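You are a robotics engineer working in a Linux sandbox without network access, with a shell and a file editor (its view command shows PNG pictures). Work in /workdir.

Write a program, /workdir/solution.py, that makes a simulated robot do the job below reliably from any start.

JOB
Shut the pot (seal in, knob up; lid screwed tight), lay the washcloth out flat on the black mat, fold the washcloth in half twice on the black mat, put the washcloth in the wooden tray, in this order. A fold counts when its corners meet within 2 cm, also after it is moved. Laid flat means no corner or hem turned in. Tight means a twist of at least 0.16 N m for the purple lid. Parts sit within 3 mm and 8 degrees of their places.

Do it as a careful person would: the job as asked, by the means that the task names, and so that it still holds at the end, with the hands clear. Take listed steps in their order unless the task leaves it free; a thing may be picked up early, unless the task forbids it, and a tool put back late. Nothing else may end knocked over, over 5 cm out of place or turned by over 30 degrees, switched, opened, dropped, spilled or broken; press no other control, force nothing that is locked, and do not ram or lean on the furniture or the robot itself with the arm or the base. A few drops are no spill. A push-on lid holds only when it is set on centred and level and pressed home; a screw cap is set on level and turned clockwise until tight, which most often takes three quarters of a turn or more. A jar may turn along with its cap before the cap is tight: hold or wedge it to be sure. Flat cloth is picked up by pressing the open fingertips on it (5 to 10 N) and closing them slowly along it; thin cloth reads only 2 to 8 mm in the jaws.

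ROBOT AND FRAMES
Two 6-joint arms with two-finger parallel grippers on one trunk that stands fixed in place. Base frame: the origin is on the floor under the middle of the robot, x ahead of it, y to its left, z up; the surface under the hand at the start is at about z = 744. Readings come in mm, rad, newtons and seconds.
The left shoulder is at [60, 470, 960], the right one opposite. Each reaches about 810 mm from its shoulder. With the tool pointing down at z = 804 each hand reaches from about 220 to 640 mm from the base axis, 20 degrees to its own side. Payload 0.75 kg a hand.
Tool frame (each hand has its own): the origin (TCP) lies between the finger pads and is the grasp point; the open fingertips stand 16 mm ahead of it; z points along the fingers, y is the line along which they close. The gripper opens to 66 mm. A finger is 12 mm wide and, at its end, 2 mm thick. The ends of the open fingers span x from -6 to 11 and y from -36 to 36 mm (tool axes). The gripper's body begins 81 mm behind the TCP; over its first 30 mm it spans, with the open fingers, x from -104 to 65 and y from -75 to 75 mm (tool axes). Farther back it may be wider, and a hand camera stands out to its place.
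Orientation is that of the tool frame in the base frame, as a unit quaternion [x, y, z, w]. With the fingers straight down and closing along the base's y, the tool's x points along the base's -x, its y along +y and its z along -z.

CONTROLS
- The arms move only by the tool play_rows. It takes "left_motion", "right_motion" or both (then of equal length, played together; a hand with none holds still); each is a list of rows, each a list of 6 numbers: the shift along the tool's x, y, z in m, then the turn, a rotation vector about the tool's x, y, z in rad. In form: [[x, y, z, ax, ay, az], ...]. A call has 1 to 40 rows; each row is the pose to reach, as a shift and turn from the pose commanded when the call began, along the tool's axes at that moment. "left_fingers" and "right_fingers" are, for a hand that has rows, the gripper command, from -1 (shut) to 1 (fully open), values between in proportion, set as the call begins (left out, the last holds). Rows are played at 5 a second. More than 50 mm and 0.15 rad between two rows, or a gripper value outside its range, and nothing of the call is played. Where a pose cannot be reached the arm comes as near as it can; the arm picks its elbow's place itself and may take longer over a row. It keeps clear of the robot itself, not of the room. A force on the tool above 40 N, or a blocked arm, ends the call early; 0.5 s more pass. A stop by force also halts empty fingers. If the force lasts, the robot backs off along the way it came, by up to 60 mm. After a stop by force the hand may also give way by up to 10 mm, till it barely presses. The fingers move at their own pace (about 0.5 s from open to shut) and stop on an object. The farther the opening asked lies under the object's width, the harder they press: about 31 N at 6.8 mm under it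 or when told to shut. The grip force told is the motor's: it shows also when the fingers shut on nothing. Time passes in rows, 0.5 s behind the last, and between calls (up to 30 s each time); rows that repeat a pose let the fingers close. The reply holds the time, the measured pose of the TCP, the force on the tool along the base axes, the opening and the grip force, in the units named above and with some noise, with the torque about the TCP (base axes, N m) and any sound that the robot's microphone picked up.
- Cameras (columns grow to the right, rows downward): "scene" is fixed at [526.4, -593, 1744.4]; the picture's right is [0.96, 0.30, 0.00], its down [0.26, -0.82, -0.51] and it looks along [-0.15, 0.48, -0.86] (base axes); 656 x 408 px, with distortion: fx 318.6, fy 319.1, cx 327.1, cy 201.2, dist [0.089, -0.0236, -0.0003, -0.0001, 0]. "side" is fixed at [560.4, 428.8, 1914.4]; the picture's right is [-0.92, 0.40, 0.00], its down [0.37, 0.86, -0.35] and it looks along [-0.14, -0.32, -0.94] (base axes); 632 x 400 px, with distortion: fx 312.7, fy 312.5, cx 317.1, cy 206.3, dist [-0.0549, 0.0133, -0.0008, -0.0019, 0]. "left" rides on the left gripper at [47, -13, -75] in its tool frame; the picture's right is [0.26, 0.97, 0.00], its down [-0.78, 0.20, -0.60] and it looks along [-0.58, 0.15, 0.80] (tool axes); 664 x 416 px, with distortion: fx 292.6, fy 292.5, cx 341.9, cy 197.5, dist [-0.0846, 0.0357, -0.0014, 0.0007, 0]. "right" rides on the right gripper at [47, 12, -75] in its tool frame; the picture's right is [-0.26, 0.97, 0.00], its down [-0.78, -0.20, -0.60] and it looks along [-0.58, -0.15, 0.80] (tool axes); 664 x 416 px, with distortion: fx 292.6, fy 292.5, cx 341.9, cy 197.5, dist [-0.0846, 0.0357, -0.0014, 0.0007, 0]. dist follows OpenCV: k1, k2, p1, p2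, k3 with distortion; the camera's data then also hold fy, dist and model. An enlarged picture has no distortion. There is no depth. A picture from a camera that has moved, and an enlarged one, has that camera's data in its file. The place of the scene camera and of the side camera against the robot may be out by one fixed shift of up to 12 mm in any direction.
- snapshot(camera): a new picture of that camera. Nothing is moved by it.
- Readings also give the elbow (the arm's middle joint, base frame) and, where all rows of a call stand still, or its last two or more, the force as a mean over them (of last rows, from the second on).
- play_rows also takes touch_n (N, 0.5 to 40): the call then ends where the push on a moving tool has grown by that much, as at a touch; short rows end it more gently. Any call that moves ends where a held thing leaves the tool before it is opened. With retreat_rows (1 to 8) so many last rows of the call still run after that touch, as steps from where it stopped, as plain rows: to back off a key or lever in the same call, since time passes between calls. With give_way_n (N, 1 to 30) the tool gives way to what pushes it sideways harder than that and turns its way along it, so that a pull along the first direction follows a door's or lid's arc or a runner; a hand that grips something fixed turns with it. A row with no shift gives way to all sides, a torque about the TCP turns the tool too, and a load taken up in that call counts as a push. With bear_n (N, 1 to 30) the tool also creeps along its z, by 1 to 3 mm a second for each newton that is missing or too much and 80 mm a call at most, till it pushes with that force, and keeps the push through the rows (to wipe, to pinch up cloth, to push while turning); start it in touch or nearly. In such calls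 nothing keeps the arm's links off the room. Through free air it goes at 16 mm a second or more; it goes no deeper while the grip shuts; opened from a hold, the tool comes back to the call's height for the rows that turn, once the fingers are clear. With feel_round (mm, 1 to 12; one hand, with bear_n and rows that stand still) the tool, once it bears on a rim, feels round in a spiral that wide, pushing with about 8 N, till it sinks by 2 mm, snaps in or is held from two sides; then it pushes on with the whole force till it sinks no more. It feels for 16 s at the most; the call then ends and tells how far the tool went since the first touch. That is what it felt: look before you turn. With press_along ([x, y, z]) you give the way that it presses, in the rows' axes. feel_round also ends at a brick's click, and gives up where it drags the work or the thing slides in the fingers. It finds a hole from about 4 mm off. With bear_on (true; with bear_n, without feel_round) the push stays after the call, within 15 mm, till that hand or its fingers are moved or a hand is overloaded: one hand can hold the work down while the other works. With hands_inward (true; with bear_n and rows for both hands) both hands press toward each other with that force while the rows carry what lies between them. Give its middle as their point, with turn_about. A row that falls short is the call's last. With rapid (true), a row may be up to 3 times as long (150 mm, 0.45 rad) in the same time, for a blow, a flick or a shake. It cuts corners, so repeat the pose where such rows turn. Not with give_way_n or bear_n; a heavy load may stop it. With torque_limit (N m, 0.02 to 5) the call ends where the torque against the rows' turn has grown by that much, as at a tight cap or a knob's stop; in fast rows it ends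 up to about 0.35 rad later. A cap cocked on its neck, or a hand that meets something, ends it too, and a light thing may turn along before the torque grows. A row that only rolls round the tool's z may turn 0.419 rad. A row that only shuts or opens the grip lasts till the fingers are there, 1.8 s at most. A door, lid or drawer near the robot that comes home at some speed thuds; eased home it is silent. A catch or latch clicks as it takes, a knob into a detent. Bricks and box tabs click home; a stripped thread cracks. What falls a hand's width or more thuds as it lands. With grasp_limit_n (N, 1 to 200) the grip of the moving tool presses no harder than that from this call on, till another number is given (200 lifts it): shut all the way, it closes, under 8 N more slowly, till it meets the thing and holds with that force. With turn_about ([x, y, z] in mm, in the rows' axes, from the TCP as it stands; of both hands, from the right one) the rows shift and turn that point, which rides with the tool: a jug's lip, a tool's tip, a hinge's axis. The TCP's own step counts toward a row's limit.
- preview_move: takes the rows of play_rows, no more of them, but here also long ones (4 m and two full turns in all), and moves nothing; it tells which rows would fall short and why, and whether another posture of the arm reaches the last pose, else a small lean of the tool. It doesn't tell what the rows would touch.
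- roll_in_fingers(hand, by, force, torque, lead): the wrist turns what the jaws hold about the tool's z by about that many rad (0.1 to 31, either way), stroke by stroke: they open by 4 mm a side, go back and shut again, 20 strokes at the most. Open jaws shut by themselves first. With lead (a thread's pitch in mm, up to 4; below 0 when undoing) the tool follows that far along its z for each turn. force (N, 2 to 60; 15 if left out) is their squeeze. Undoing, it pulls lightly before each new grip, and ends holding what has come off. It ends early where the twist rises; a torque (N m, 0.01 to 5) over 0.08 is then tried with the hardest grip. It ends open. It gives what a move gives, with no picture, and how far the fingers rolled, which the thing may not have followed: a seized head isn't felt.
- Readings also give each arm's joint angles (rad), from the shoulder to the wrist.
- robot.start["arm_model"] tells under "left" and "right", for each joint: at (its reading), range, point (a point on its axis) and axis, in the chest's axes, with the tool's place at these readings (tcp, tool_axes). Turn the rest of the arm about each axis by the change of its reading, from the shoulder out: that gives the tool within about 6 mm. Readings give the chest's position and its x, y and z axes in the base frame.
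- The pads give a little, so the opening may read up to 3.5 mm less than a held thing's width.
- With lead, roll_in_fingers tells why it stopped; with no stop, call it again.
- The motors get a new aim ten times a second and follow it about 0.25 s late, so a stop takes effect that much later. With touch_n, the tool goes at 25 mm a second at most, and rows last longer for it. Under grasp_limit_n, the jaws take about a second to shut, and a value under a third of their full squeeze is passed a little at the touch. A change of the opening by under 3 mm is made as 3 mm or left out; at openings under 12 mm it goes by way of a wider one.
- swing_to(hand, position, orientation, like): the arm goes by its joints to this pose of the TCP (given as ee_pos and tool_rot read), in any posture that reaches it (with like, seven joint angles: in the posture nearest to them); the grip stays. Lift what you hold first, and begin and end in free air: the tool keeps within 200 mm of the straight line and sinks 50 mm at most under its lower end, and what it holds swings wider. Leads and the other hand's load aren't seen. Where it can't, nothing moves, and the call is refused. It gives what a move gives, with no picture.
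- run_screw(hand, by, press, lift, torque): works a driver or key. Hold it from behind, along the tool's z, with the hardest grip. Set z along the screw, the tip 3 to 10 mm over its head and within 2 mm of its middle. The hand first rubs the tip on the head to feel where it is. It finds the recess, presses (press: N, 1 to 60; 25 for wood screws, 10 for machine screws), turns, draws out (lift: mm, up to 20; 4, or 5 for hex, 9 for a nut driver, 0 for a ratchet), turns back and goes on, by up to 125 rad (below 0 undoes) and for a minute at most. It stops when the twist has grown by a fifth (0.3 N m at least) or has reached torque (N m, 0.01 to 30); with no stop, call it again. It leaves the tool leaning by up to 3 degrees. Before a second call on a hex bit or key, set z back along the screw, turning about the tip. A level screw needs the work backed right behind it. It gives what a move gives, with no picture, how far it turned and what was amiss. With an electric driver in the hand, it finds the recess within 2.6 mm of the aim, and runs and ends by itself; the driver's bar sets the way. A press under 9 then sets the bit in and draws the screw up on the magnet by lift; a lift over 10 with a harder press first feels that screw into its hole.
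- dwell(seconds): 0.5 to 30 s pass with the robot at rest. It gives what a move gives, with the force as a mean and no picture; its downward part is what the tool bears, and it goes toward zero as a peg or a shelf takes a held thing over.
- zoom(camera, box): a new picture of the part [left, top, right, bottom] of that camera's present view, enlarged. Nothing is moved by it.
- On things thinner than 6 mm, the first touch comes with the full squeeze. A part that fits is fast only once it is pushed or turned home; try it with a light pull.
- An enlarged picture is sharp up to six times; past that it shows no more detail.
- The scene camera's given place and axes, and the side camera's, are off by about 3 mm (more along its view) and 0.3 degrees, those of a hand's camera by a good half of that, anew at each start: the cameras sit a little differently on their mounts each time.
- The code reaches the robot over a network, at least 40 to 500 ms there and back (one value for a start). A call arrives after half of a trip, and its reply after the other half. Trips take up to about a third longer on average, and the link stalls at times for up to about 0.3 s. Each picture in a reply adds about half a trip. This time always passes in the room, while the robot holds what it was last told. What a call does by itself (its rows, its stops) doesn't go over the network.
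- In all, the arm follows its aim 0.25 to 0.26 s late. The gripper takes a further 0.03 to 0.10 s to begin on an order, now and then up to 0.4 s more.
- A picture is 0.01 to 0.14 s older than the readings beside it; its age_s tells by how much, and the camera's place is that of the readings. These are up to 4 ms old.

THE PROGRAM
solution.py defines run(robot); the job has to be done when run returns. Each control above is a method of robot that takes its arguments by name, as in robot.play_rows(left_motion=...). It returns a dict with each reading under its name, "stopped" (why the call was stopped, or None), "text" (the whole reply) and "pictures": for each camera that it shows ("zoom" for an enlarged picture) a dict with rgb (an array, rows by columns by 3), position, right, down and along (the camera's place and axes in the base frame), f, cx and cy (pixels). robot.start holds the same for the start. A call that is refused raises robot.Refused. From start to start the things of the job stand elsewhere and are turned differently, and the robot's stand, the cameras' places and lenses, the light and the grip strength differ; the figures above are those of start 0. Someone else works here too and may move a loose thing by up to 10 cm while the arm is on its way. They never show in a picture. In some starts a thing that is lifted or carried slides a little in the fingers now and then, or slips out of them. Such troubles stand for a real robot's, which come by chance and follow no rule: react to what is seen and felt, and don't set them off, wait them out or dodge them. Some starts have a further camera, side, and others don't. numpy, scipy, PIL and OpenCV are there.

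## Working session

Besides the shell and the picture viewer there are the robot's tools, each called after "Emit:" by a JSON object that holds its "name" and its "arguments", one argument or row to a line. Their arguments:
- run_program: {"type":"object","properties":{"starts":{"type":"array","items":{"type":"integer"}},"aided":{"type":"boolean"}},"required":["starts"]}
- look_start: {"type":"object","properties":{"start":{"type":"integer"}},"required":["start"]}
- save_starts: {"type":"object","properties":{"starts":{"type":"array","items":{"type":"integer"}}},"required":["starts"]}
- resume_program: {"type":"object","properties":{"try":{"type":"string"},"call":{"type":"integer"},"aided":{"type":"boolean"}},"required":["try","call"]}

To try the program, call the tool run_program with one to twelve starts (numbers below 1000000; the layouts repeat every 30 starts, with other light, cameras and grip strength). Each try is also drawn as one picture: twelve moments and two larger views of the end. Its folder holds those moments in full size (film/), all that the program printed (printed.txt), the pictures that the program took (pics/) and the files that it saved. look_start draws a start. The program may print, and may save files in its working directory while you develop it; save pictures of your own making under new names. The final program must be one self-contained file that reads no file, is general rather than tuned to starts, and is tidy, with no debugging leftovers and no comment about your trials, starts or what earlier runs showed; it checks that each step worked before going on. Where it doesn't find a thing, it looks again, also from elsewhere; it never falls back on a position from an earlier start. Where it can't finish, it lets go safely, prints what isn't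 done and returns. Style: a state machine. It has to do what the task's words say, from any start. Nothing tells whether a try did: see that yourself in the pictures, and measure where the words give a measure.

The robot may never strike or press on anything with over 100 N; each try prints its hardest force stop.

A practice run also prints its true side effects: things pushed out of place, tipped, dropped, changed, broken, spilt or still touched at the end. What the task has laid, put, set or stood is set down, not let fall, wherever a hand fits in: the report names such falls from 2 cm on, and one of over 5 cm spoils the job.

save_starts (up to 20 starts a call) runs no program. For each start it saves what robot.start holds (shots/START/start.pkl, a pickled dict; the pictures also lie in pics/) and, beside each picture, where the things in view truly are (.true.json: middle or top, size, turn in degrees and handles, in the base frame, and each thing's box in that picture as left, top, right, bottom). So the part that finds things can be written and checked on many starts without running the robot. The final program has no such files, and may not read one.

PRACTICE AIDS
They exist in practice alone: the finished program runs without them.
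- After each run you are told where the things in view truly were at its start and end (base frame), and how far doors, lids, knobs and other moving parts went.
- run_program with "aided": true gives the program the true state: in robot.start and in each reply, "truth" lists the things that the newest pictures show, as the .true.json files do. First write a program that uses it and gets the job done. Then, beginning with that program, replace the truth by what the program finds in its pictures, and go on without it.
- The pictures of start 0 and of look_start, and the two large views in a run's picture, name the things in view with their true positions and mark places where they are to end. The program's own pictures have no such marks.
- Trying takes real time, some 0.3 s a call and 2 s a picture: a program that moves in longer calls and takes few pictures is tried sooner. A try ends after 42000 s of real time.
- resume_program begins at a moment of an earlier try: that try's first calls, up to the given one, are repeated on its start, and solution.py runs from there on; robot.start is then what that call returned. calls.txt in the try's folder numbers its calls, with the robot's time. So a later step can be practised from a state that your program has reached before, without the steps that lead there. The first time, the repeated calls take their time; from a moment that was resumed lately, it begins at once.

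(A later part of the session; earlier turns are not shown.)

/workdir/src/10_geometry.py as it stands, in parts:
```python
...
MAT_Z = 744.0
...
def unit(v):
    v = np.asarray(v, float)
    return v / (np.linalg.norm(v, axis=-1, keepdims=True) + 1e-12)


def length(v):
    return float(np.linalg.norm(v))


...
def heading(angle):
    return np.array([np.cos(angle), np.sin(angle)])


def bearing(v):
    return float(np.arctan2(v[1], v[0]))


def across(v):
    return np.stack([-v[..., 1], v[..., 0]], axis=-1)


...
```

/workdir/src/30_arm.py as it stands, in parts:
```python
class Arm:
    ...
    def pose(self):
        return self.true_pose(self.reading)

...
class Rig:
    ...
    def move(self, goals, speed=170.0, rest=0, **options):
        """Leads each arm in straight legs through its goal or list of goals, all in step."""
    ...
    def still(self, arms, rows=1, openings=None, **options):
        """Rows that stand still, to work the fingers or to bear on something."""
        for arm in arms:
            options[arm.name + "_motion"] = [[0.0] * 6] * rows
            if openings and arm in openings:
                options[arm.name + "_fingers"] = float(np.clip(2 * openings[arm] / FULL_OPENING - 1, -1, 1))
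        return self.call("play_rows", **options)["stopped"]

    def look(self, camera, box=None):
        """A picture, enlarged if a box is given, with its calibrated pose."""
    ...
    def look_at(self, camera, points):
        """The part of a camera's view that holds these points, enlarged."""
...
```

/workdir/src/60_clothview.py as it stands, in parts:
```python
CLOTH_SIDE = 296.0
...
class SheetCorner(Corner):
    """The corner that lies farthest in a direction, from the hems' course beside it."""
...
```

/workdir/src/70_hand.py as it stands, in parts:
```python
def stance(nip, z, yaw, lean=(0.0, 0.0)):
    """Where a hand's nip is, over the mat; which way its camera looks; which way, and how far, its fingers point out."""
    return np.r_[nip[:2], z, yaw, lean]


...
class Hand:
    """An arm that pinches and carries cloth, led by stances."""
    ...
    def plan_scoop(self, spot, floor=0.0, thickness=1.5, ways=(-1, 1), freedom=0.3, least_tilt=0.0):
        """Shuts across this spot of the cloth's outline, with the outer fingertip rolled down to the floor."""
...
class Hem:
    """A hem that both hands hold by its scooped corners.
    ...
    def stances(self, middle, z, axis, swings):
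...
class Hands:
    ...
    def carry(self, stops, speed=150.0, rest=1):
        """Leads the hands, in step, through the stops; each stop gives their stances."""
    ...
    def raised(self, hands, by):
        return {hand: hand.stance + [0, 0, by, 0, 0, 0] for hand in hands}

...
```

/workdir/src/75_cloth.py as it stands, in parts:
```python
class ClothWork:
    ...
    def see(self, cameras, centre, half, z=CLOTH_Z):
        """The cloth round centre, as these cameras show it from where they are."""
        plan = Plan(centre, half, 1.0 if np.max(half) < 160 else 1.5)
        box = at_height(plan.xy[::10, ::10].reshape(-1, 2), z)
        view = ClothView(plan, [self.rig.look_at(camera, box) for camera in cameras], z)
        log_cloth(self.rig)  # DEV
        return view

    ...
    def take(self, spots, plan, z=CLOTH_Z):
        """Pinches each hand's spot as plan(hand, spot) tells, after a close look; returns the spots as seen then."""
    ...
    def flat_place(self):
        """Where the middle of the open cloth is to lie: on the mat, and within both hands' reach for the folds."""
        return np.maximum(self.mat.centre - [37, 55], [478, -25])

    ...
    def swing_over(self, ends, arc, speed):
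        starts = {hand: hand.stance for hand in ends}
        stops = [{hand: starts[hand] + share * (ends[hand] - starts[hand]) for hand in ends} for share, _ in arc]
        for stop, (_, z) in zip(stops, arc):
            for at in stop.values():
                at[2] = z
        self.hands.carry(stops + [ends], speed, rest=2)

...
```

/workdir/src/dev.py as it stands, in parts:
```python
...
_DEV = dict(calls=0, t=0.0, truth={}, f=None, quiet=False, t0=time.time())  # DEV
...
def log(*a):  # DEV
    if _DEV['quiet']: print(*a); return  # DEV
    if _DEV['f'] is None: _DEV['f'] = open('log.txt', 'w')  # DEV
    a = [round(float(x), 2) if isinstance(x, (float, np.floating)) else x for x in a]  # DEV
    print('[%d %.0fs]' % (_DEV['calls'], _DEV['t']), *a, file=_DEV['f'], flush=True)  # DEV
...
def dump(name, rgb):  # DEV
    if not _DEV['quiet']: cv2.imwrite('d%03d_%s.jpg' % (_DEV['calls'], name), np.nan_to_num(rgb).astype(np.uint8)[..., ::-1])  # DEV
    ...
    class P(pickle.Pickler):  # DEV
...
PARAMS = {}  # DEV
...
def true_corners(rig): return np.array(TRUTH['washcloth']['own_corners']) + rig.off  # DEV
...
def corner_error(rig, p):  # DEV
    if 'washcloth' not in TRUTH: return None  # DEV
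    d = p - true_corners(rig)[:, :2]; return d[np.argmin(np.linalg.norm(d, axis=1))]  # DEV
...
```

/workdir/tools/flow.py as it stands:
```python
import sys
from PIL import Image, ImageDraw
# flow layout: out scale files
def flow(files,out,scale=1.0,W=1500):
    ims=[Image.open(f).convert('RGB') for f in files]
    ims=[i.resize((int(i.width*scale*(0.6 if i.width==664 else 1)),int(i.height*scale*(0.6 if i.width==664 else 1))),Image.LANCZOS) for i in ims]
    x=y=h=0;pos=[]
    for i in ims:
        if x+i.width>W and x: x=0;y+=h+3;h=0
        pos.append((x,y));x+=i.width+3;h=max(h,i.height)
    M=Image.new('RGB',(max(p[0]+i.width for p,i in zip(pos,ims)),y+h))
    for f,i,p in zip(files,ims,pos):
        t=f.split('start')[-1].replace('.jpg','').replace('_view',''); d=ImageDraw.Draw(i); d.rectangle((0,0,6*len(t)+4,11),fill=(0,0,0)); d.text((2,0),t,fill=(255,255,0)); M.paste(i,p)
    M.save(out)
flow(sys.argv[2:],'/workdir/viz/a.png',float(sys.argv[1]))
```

```bash
cd /workdir
cat > exp/s4.py <<'E'
def rel(rig, what):
    rig.look('scene', [300, 180, 360, 220]); c = true_corners(rig) - [0, 0, MAT_Z]
    if 'order' not in _DEV:
        m = c.mean(0); _DEV['order'] = [int(np.argmax((c - m)[:, :2] @ d)) for d in ([1, -1], [-1, -1], [-1, 1], [1, 1])]
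    c = c[_DEV['order']]; r = lambda v: str(v.round().astype(int).tolist()).replace(' ', '')
    d = np.linalg.norm(c[:, None] - c, axis=2)
    log('REL', what, 'BR', r(c[0]), 'TR-BR', r(c[1] - c[0]), 'BL', r(c[3]), 'TL-BL', r(c[2] - c[3]), *(('BL-BR', r(c[3] - c[0]), 'ALL %.1f' % d.max(), 'xy %.1f' % np.linalg.norm(c[:, None, :2] - c[:, :2], axis=2).max()) if d.max() < 100 else ()))
def shots(rig, name, places, half=45):
    ims = []
    for p in places:
        box = np.array([[p[0] + a * half, p[1] + b * half, z] for a in (-1, 1) for b in (-1, 1) for z in (744, 770)])
        ims.append(cv2.resize(rig.look_at('scene', box).rgb[:, 120:540], (250, 247)))
    dump(name, np.hstack(ims))
def beside(corner, way, distance):
    k = int(np.argmax(corner.legs @ way)); s = copy(corner)
    s.place = corner.place + distance * corner.legs[k]; s.inward = across(corner.legs[k]) * np.sign(across(corner.legs[k]) @ corner.inward)
    return s
def lay_hem(hands, outward, z, far):
    rig = hands.rig; rel(rig, 'held')
    rig.still(rig.arms, 2, {arm: hands.LOOSE for arm in rig.arms}); rel(rig, 'opened'); paths = {}
    for hand in hands.both:
        hand.pinch = None; low = z + abs(hand.arm.pose.R[2, 1]) * hands.LOOSE / 2
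        paths[hand.arm] = [hand.pose(np.r_[hand.stance[:2] + f * outward, height, hand.stance[3:]]) for f, height in ((4, low), (far, low), (far + 4, low + 60))]
    rig.move(paths, speed=70); rel(rig, 'brushed')
def fold1(self, P):
    sheet, hands, rig = self.sheet, self.hands, self.rig
    Hand.SCOOP_DEPTH, Hand.SCOOP_DRAW = P['d'], P.get('draw', 7)
    spots = {self.left: sheet.near_left, self.right: sheet.near_right}
    spots = self.take(spots, lambda hand, c: hand.plan_scoop(beside(c, [0, -hand.arm.side], P['hem']), ways=(-hand.arm.side,)))
    span = self.left.stance[:2] - self.right.stance[:2]; rel(rig, 'shut')
    shift = (sum(h.stance[:2] - spots[h].place for h in spots) / 2) @ unit(span); log('shift', shift)
    hem = Hem({self.left: -span, self.right: span}, length(span))
    tail = np.array([max(self.mat.centre[0] - 55, 470), self.flat_place[1]])
    hands.carry([hands.raised(spots, 25), hem.stances(tail - [self.PULL_SPAN, 0], self.PULL_Z, self.LEFTWARDS, Hem.HANGING)], 100, rest=2)
    view = self.see(["scene"], tail - [30, 0], [110, 220])
    ends = [SheetCorner(view, [1, side]).place for side in (1, -1)]
    log("  tail", ends, [corner_error(self.rig, end) for end in ends])
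    axis = bearing(ends[0] - ends[1]); ahead = heading(axis - np.pi / 2); middle = (ends[0] + ends[1]) / 2
    self.swing_over(hem.stances(middle - P['inset'] * ahead + shift * heading(axis), P.get('z', 8), axis, Hem.HANGING), self.HIGH_ARC, 110)
    lay_hem(hands, ahead, P.get('bz', 7), P.get('far', 20))
    self.look(middle - CLOTH_SIDE / 4 * ahead, [140, 210]); shots(rig, 'a', ends)
def experiment(job):
    self, rig = job.cloth, job.rig; rel(rig, 'flat')
    fold1(self, PARAMS['f1'])
E
cat > queue.txt <<'E'
['061', dict(f1=dict(d=19, hem=22, inset=14)), dict(f1=dict(d=20, hem=10, inset=14)), dict(f1=dict(d=23, hem=22, inset=16))]
E
./mk 'queue=1' exp/s4.py
```

```text
(no output)
```

Emit:
{"name": "resume_program", "arguments": {
  "try": "050_start12",
  "call": 129,
  "aided": true
}}

```text
start 12: the program ran to its end; ended at 256 s after 22 calls; force stops 0; side effects: none; picture: runs/061_start12/film.png
truly, at the start (base frame, mm): body butter pot middle [391.0, 278.0, 766.0], turned 90.0 degrees; white seal middle [386.0, 436.0, 746.0], turned -82.0 degrees; purple lid middle [470.0, 508.0, 750.0], turned -61.0 degrees; washcloth middle [575.0, 326.0, 755.0], its own corners [[622.0, 331.0, 745.0], [620.0, 248.0, 741.0], [535.0, 310.0, 741.0], [547.0, 486.0, 742.0]], 36% lying open; black mat top [540.0, 0.0, 744.0], turned -90.0 degrees; cloth tray top [584.0, -380.0, 746.0], turned -85.0 degrees
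truly, at the end (base frame, mm): body butter pot middle [391.0, 278.0, 766.0], turned 90.0 degrees; white seal middle [386.0, 436.0, 746.0], turned -82.0 degrees; purple lid middle [470.0, 508.0, 750.0], turned -61.0 degrees; washcloth middle [422.0, -36.0, 746.0], its own corners [[492.0, -182.0, 749.0], [487.0, -178.0, 759.0], [493.0, 106.0, 755.0], [498.0, 107.0, 745.0]], 51% lying open; black mat top [540.0, 0.0, 744.0], turned -90.0 degrees; cloth tray top [584.0, -380.0, 746.0], turned -85.0 degrees
```

Emit:
{"name": "resume_program", "arguments": {
  "try": "050_start12",
  "call": 129,
  "aided": true
}}

```text
start 12: the program ran to its end; ended at 256 s after 22 calls; force stops 0; side effects: none; picture: runs/062_start12/film.png
truly, at the start (base frame, mm): body butter pot middle [391.0, 278.0, 766.0], turned 90.0 degrees; white seal middle [386.0, 436.0, 746.0], turned -82.0 degrees; purple lid middle [470.0, 508.0, 750.0], turned -61.0 degrees; washcloth middle [575.0, 326.0, 755.0], its own corners [[622.0, 331.0, 745.0], [620.0, 248.0, 741.0], [535.0, 310.0, 741.0], [547.0, 486.0, 742.0]], 36% lying open; black mat top [540.0, 0.0, 744.0], turned -90.0 degrees; cloth tray top [584.0, -380.0, 746.0], turned -85.0 degrees
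truly, at the end (base frame, mm): body butter pot middle [391.0, 278.0, 766.0], turned 90.0 degrees; white seal middle [386.0, 436.0, 746.0], turned -82.0 degrees; purple lid middle [470.0, 508.0, 750.0], turned -61.0 degrees; washcloth middle [422.0, -31.0, 746.0], its own corners [[493.0, -178.0, 750.0], [483.0, -168.0, 758.0], [489.0, 115.0, 753.0], [495.0, 112.0, 745.0]], 53% lying open; black mat top [540.0, 0.0, 744.0], turned -90.0 degrees; cloth tray top [584.0, -380.0, 746.0], turned -85.0 degrees
```

Emit:
{"name": "resume_program", "arguments": {
  "try": "050_start12",
  "call": 129,
  "aided": true
}}

```text
start 12: the program ran to its end; ended at 257 s after 22 calls; force stops 0; side effects: none; picture: runs/063_start12/film.png
truly, at the start (base frame, mm): body butter pot middle [391.0, 278.0, 766.0], turned 90.0 degrees; white seal middle [386.0, 436.0, 746.0], turned -82.0 degrees; purple lid middle [470.0, 508.0, 750.0], turned -61.0 degrees; washcloth middle [575.0, 326.0, 755.0], its own corners [[622.0, 331.0, 745.0], [620.0, 248.0, 741.0], [535.0, 310.0, 741.0], [547.0, 486.0, 742.0]], 36% lying open; black mat top [540.0, 0.0, 744.0], turned -90.0 degrees; cloth tray top [584.0, -380.0, 746.0], turned -85.0 degrees
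truly, at the end (base frame, mm): body butter pot middle [391.0, 278.0, 766.0], turned 90.0 degrees; white seal middle [386.0, 436.0, 746.0], turned -82.0 degrees; purple lid middle [470.0, 508.0, 750.0], turned -61.0 degrees; washcloth middle [421.0, -33.0, 746.0], its own corners [[492.0, -178.0, 750.0], [479.0, -167.0, 756.0], [491.0, 115.0, 751.0], [494.0, 111.0, 745.0]], 53% lying open; black mat top [540.0, 0.0, 744.0], turned -90.0 degrees; cloth tray top [584.0, -380.0, 746.0], turned -85.0 degrees
```

```bash
cd /workdir && G="REL\|VAR\|TROUB\|Err\|line\|stopped\|shut\|tail\|shift" ./lg 061 062 063 | sed 's/^\[[^]]*\]//'; rm -f viz/a.png; python3 tools/flow.py 0.95 runs/06[123]_start12/d*_a.jpg
```

```text
== runs/061_start12/
 VAR 0 {'f1': {'d': 19, 'hem': 22, 'inset': 14}}
 REL flat BR [643,-179,6] TR-BR [-293,12,-5] BL [653,112,1] TL-BL [-293,12,6]
   shut left 1.9 moved [ 4.9 -6.8  3. ] roll 3.89 [-2.  -0.2  8.4]
   shut right 1.9 moved [ 7.6 -0.1  0.4] roll 3.04 [-3.8 -4.1 12.6]
 REL shut BR [643,-179,6] TR-BR [-280,28,12] BL [653,112,1] TL-BL [-282,2,15]
 shift -3.27
   tail [array([485.2, 118.2]), array([ 481. , -175.4])] [array([-3.5,  4.1]), array([-0.7, -2.4])]
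 REL held BR [481,-173,10] TR-BR [-17,14,12] BL [488,114,1] TL-BL [-19,-5,16]
 REL opened BR [483,-174,5] TR-BR [-6,7,8] BL [488,114,1] TL-BL [-5,-1,13]
 REL brushed BR [483,-174,5] TR-BR [-5,4,10] BL [489,115,1] TL-BL [-5,-1,10]
== runs/062_start12/
 VAR 1 {'f1': {'d': 20, 'hem': 10, 'inset': 14}}
 REL flat BR [643,-179,6] TR-BR [-293,12,-5] BL [653,112,1] TL-BL [-293,12,6]
   shut left 1.7 moved [ 5.4 -2.5  0.4] roll 3.28 [-4.8  4.3  9.5]
   shut right 1.9 moved [8.1 0.4 0.4] roll 3.11 [-4.4 -5.  13.1]
 REL shut BR [643,-179,6] TR-BR [-278,20,-4] BL [652,112,1] TL-BL [-280,11,11]
 shift -0.87
   tail [array([481.8, 125.5]), array([ 482.2, -170. ])] [array([-2.9,  6.5]), array([-0.6, -1. ])]
 REL held BR [481,-167,12] TR-BR [-16,12,-5] BL [485,119,1] TL-BL [-16,1,16]
 REL opened BR [484,-169,5] TR-BR [-19,13,10] BL [486,121,1] TL-BL [-6,1,9]
 REL brushed BR [484,-170,6] TR-BR [-10,10,8] BL [486,120,1] TL-BL [-6,3,8]
== runs/063_start12/
 VAR 2 {'f1': {'d': 23, 'hem': 22, 'inset': 16}}
 REL flat BR [643,-179,6] TR-BR [-293,12,-5] BL [653,112,1] TL-BL [-293,12,6]
   shut left 1.7 moved [ 5.3 -0.9  0.5] roll 2.7 [-3.5  3.1  8.9]
   shut right 1.9 moved [7.8 0.7 0.2] roll 2.9 [-4.1 -3.9 12.9]
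 REL shut BR [643,-179,6] TR-BR [-278,20,-4] BL [653,112,1] TL-BL [-283,13,14]
 shift 0.13
   tail [array([481. , 124.7]), array([ 482.5, -170.9])] [array([-1.7,  6.7]), array([-0.2, -1. ])]
 REL held BR [482,-170,8] TR-BR [-19,13,-1] BL [483,118,1] TL-BL [-16,6,19]
 REL opened BR [483,-170,5] TR-BR [-19,12,11] BL [484,119,1] TL-BL [-7,6,8]
 REL brushed BR [483,-170,6] TR-BR [-13,11,6] BL [485,119,1] TL-BL [-3,4,6]
```

View /workdir/viz/a.png

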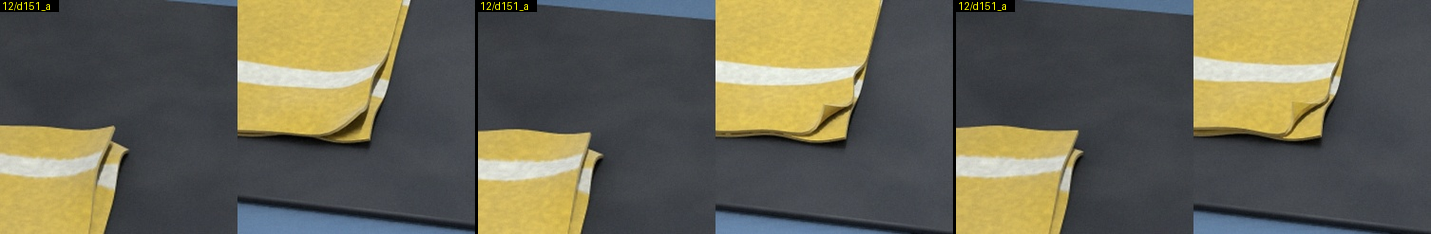

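```bash
cd /workdir && wc -l src/*
```

```text
   111 src/10_geometry.py
   201 src/20_picture.py
   323 src/30_arm.py
    79 src/40_survey.py
    89 src/50_rounds.py
   220 src/55_pot.py
   211 src/60_clothview.py
    33 src/62_tray.py
   212 src/70_hand.py
   354 src/75_cloth.py
   162 src/90_main.py
   124 src/dev.py
  2119 total
```

```bash
cd /workdir && cat src/70_hand.py
```

```text
def stance(nip, z, yaw, lean=(0.0, 0.0)):
    """Where a hand's nip is, over the mat; which way its camera looks; which way, and how far, its fingers point out."""
    return np.r_[nip[:2], z, yaw, lean]


class Pinch:
    """A planned pinch. A scoop has one fingertip on the cloth and the other beside its edge, which it slips under."""

    def __init__(self, landing, opening, inward=None, draw=(0.0, 0.0)):
        self.stance, self.opening, self.inward, self.draw = landing, opening, inward, at_height(draw, 0.0)
        self.nip = lowest_nip(abs(landing[4:] @ heading(landing[3])))


class Hand:
    """An arm that pinches and carries cloth, led by stances."""

    SCOOP_DEPTH, SCOOP_MARGIN, SCOOP_DRAW = 24.5, 6.5, 11.0
    INSET = SCOOP_DEPTH / np.sqrt(2)

    def __init__(self, arm):
        self.arm = arm
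        self.stance = None
        self.pinch = None
        self.nip = lowest_nip(0.0)

    @property
    def place(self):
        pose = self.arm.pose
        return pose.p + pose.R @ self.nip

    @property
    def holds(self):
        return self.pinch is not None and self.arm.opening > 0.3

    @staticmethod
    def exact_pose(at, nip):
        axes = tool_axes(at[3], length(at[4:]), bearing(at[4:]))
        return Pose(at[:3] + MAT_Z * UP - axes @ nip, axes)

    def pose(self, at):
        """The stance's pose, leaning out or back and at last drawn in as reach demands."""
        outward = heading(self.arm.azimuth(at))
        for drawn in np.arange(0, 200, 8):
            for lean in sorted(np.arange(-0.6, 1.55 - at[4:] @ outward, 0.03), key=abs):
                pose = self.exact_pose(at + np.r_[-drawn * outward, 0, 0, lean * outward], self.nip)
                if self.arm.reaches(pose, self.arm.STRETCH - 5):
                    return pose
        raise Trouble(f"the {self.arm.name} hand cannot carry the cloth there")

    def level_stance(self, place, z, yaws, freedom, least_tilt=0.0):
        """The stance with both fingertips level at place, near one of these yaws; None if out of reach."""
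        choices = []
        for yaw in yaws:
            yaw = self.arm.azimuth(place) + wrap(yaw - self.arm.azimuth(place))
            for change in np.arange(-freedom, freedom + 0.01, 0.1):
                for tilt in np.arange(least_tilt, 0.9, 0.05):
                    choice = stance(place, z, yaw + change, tilt * heading(yaw + change))
                    if self.arm.reaches(self.exact_pose(choice, lowest_nip(tilt)), self.arm.STRETCH + 15):
                        cost = tilt ** 2 + 2 * change ** 2 + 0.02 * abs(yaw - self.arm.azimuth(place))
                        choices.append((cost, len(choices), choice))
                        break
        return min(choices)[2] if choices else None

    def plan_scoop(self, spot, floor=0.0, thickness=1.5, ways=(-1, 1), freedom=0.3, least_tilt=0.0):
        """Shuts across this spot of the cloth's outline, with the outer fingertip rolled down to the floor."""
        opening, inward = self.SCOOP_DEPTH + self.SCOOP_MARGIN, spot.inward
        middle = spot.place + (self.SCOOP_DEPTH - opening / 2) * inward
        yaws = [bearing(inward) + way * np.pi / 2 for way in ways]
        landing = self.level_stance(middle, floor + 0.5 + thickness / 2, yaws, freedom, least_tilt)
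        if landing is None:
            return None
        inner = across(heading(landing[3]))
        inner *= np.sign(inner @ inward)
        landing[4:] += thickness / opening * inner
        return Pinch(landing, opening, inward, self.SCOOP_DRAW * inner)

    def plan_straddle(self, corner, depth):
        """Shuts across the corner from the floor on both sides of it, and so takes all of its layers."""
        landing = self.level_stance(corner.place + depth * corner.inward, 0.5, [bearing(-corner.inward)], 0.3)
        return None if landing is None else Pinch(landing, FULL_OPENING, corner.inward)


class Hem:
    """A hem that both hands hold by its scooped corners.

    Its axis is the bearing from the right hand to the left. Its swing is the angle from the hem to each
    inner finger: SAME_FACE as it was scooped, HANGING, or TURNED_OVER."""

    SAME_FACE, HANGING, TURNED_OVER = np.pi / 4, np.pi / 2, 3 * np.pi / 4

    def __init__(self, directions, width=CLOTH_SIDE - 2 * Hand.INSET + 11):
        """directions: for each hand, which way this hem ran from its corner when that was scooped."""
        self.width = width
        self.sides = {hand: np.sign(across(way) @ hand.pinch.inward) for hand, way in directions.items()}
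        self.yaws = {hand: hand.pinch.stance[3] - bearing(hand.pinch.inward) + side * self.HANGING
                     for hand, side in self.sides.items()}

    def stances(self, middle, z, axis, swings):
        found = {}
        for hand, side in self.sides.items():
            hanging = wrap(self.yaws[hand] + axis + (hand.arm.side + 1) * np.pi / 2)
            swing = swings[hand] if isinstance(swings, dict) else swings
            found[hand] = stance(middle + hand.arm.side * self.width / 2 * heading(axis), z,
                                 hanging + side * (swing - self.HANGING))
        return found

    def trailing(self):
        """The swings with which the cloth lies to the right of the axis."""
        return {hand: self.SAME_FACE if side == hand.arm.side else self.TURNED_OVER
                for hand, side in self.sides.items()}


class Hands:
    """What both hands do with cloth."""

    PRESS, GRIP, LOOSE = 6.0, 30.0, 26.0

    def __init__(self, rig):
        self.rig = rig
        self.left, self.right = self.both = Hand(rig.left), Hand(rig.right)

    def hover(self, pinches):
        """Brings each open hand over the place of its pinch, a little back so that its camera sees that."""
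        if None in pinches.values():
            raise Trouble("the cloth is out of reach")
        paths = {}
        for hand, pinch in pinches.items():
            back = at_height(-30 * heading(pinch.stance[3]), 70.0)
            above = within_reach(hand.arm, hand.exact_pose(pinch.stance, pinch.nip).shifted(back))
            paths[hand.arm] = [halfway(hand.arm, hand.arm.pose, above), above]
        if self.rig.move(paths, openings={arm: FULL_OPENING for arm in paths}, rest=2):
            raise Trouble("the hand did not get to the cloth")

    def land(self, pinches):
        """Presses the open fingertips down for each hand's pinch, all at once."""
        if None in pinches.values():
            raise Trouble("the cloth is out of reach")
        approach, landing = {}, {}
        for hand, pinch in pinches.items():
            arm, goal = hand.arm, hand.exact_pose(pinch.stance, pinch.nip)
            pressed = arm.pushing(goal, -self.PRESS * UP)
            approach[arm] = [goal.shifted(30 * UP), arm.pushing(goal, 12 * UP), arm.pushing(goal, 5 * UP)]
            landing[arm] = [arm.pushing(goal, 2 * UP), goal, pressed, pressed.shifted(pinch.draw)]
        if (self.rig.move(approach, openings={hand.arm: pinch.opening for hand, pinch in pinches.items()}, rest=1)
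                or self.rig.move(landing, speed=30, rest=1, touching=True)):
            raise Trouble("the hand did not get to the cloth")

    def pinch(self, pinches):
        """Lands the fingertips and shuts them."""
        self.land(pinches)
        for hand, pinch in pinches.items():
            hand.pinch, hand.nip = pinch, pinch.nip
            log("  landed", hand.arm.name, pinch.stance[:3], "off", hand.place - pinch.stance[:3] - MAT_Z * UP, "yaw", np.degrees(pinch.stance[3]), "lean", np.degrees(pinch.stance[4:]), "roll", np.degrees(hand.arm.pose.R[:2, 2] @ pinch.inward), hand.arm.force)  # DEV
        self.rig.shut([hand.arm for hand in pinches], self.GRIP)
        for hand, pinch in pinches.items():
            hand.stance = np.r_[hand.place - MAT_Z * UP, pinch.stance[3:]]
            log("  shut", hand.arm.name, hand.arm.opening, "moved", hand.stance[:3] - pinch.stance[:3], "roll", np.degrees(hand.arm.pose.R[:2, 2] @ pinch.inward), hand.arm.force)  # DEV
        peek(self.rig, [hand.arm for hand in pinches])  # DEV

    def carry(self, stops, speed=150.0, rest=1):
        """Leads the hands, in step, through the stops; each stop gives their stances."""
        hands = list(stops[0])
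        goals = {hand.arm: [] for hand in hands}
        for stop in stops:
            changes = np.array([stop[hand] - hand.stance for hand in hands])
            steps = int(max(np.abs(changes[:, :3]).max() / 60, np.abs(changes[:, 3:]).max() / 0.4)) + 1
            for hand in hands:
                goals[hand.arm] += [hand.pose(s) for s in np.linspace(hand.stance, stop[hand], steps + 1)[1:]]
                hand.stance = stop[hand]
        stopped = self.rig.move(goals, speed=speed, rest=rest)
        for hand in hands: log("  carried", hand.arm.name, hand.arm.opening, hand.place - MAT_Z * UP, "off", hand.place - hand.stance[:3] - MAT_Z * UP, "yaw", np.degrees(hand.stance[3]), "tilt", np.degrees(tilt_of(hand.arm.pose.R)))  # DEV
        if stopped or not all(hand.holds for hand in hands):
            raise Trouble("the cloth slipped or the hand was stopped")

    def raised(self, hands, by):
        return {hand: hand.stance + [0, 0, by, 0, 0, 0] for hand in hands}

    def release(self, hands, opening=40.0):
        """Opens the fingers and lifts them off the cloth."""
        arms = [hand.arm for hand in hands]
        self.rig.still(arms, 2, {arm: opening for arm in arms})
        for hand in hands:
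            hand.pinch = None
        self.rig.move({arm: within_reach(arm, arm.pose.shifted(60 * UP)) for arm in arms}, speed=80)

    def lay_corners(self, outwards, z):
        """Lets the scooped corners go and brushes each over in its outward direction, at this height."""
        self.rig.still([hand.arm for hand in outwards], 2, {hand.arm: self.LOOSE for hand in outwards})
        paths = {}
        for hand, outward in outwards.items():
            hand.pinch = None
            low = z + abs(hand.arm.pose.R[2, 1]) * self.LOOSE / 2
            paths[hand.arm] = [hand.pose(np.r_[hand.stance[:2] + far * outward, height, hand.stance[3:]])
                               for far, height in ((5, low), (24, low), (30, low + 60))]
        self.rig.move(paths, speed=70)

    def brush(self, hand, stances):
        """Leads the shut fingers through these stances."""
        hand.nip = Pinch(stances[0], 0).nip
        self.rig.move({hand.arm: [hand.pose(at) for at in stances]}, speed=70, openings={hand.arm: 0}, touching=True)

    def set_down(self, mat):
        """Lowers whatever is still held, and lets go."""
        hands = [hand for hand in self.both if hand.pinch is not None]
        lower = {hand: stance(mat.place(np.clip(mat.local(hand.place), -MAT_HALF, MAT_HALF)), 25, hand.stance[3])
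                 for hand in hands if hand.holds and hand.place[2] > MAT_Z + 45}
        if lower:
            self.rig.move({hand.arm: hand.pose(at) for hand, at in lower.items()}, speed=120)
        if hands:
            self.release(hands)
```

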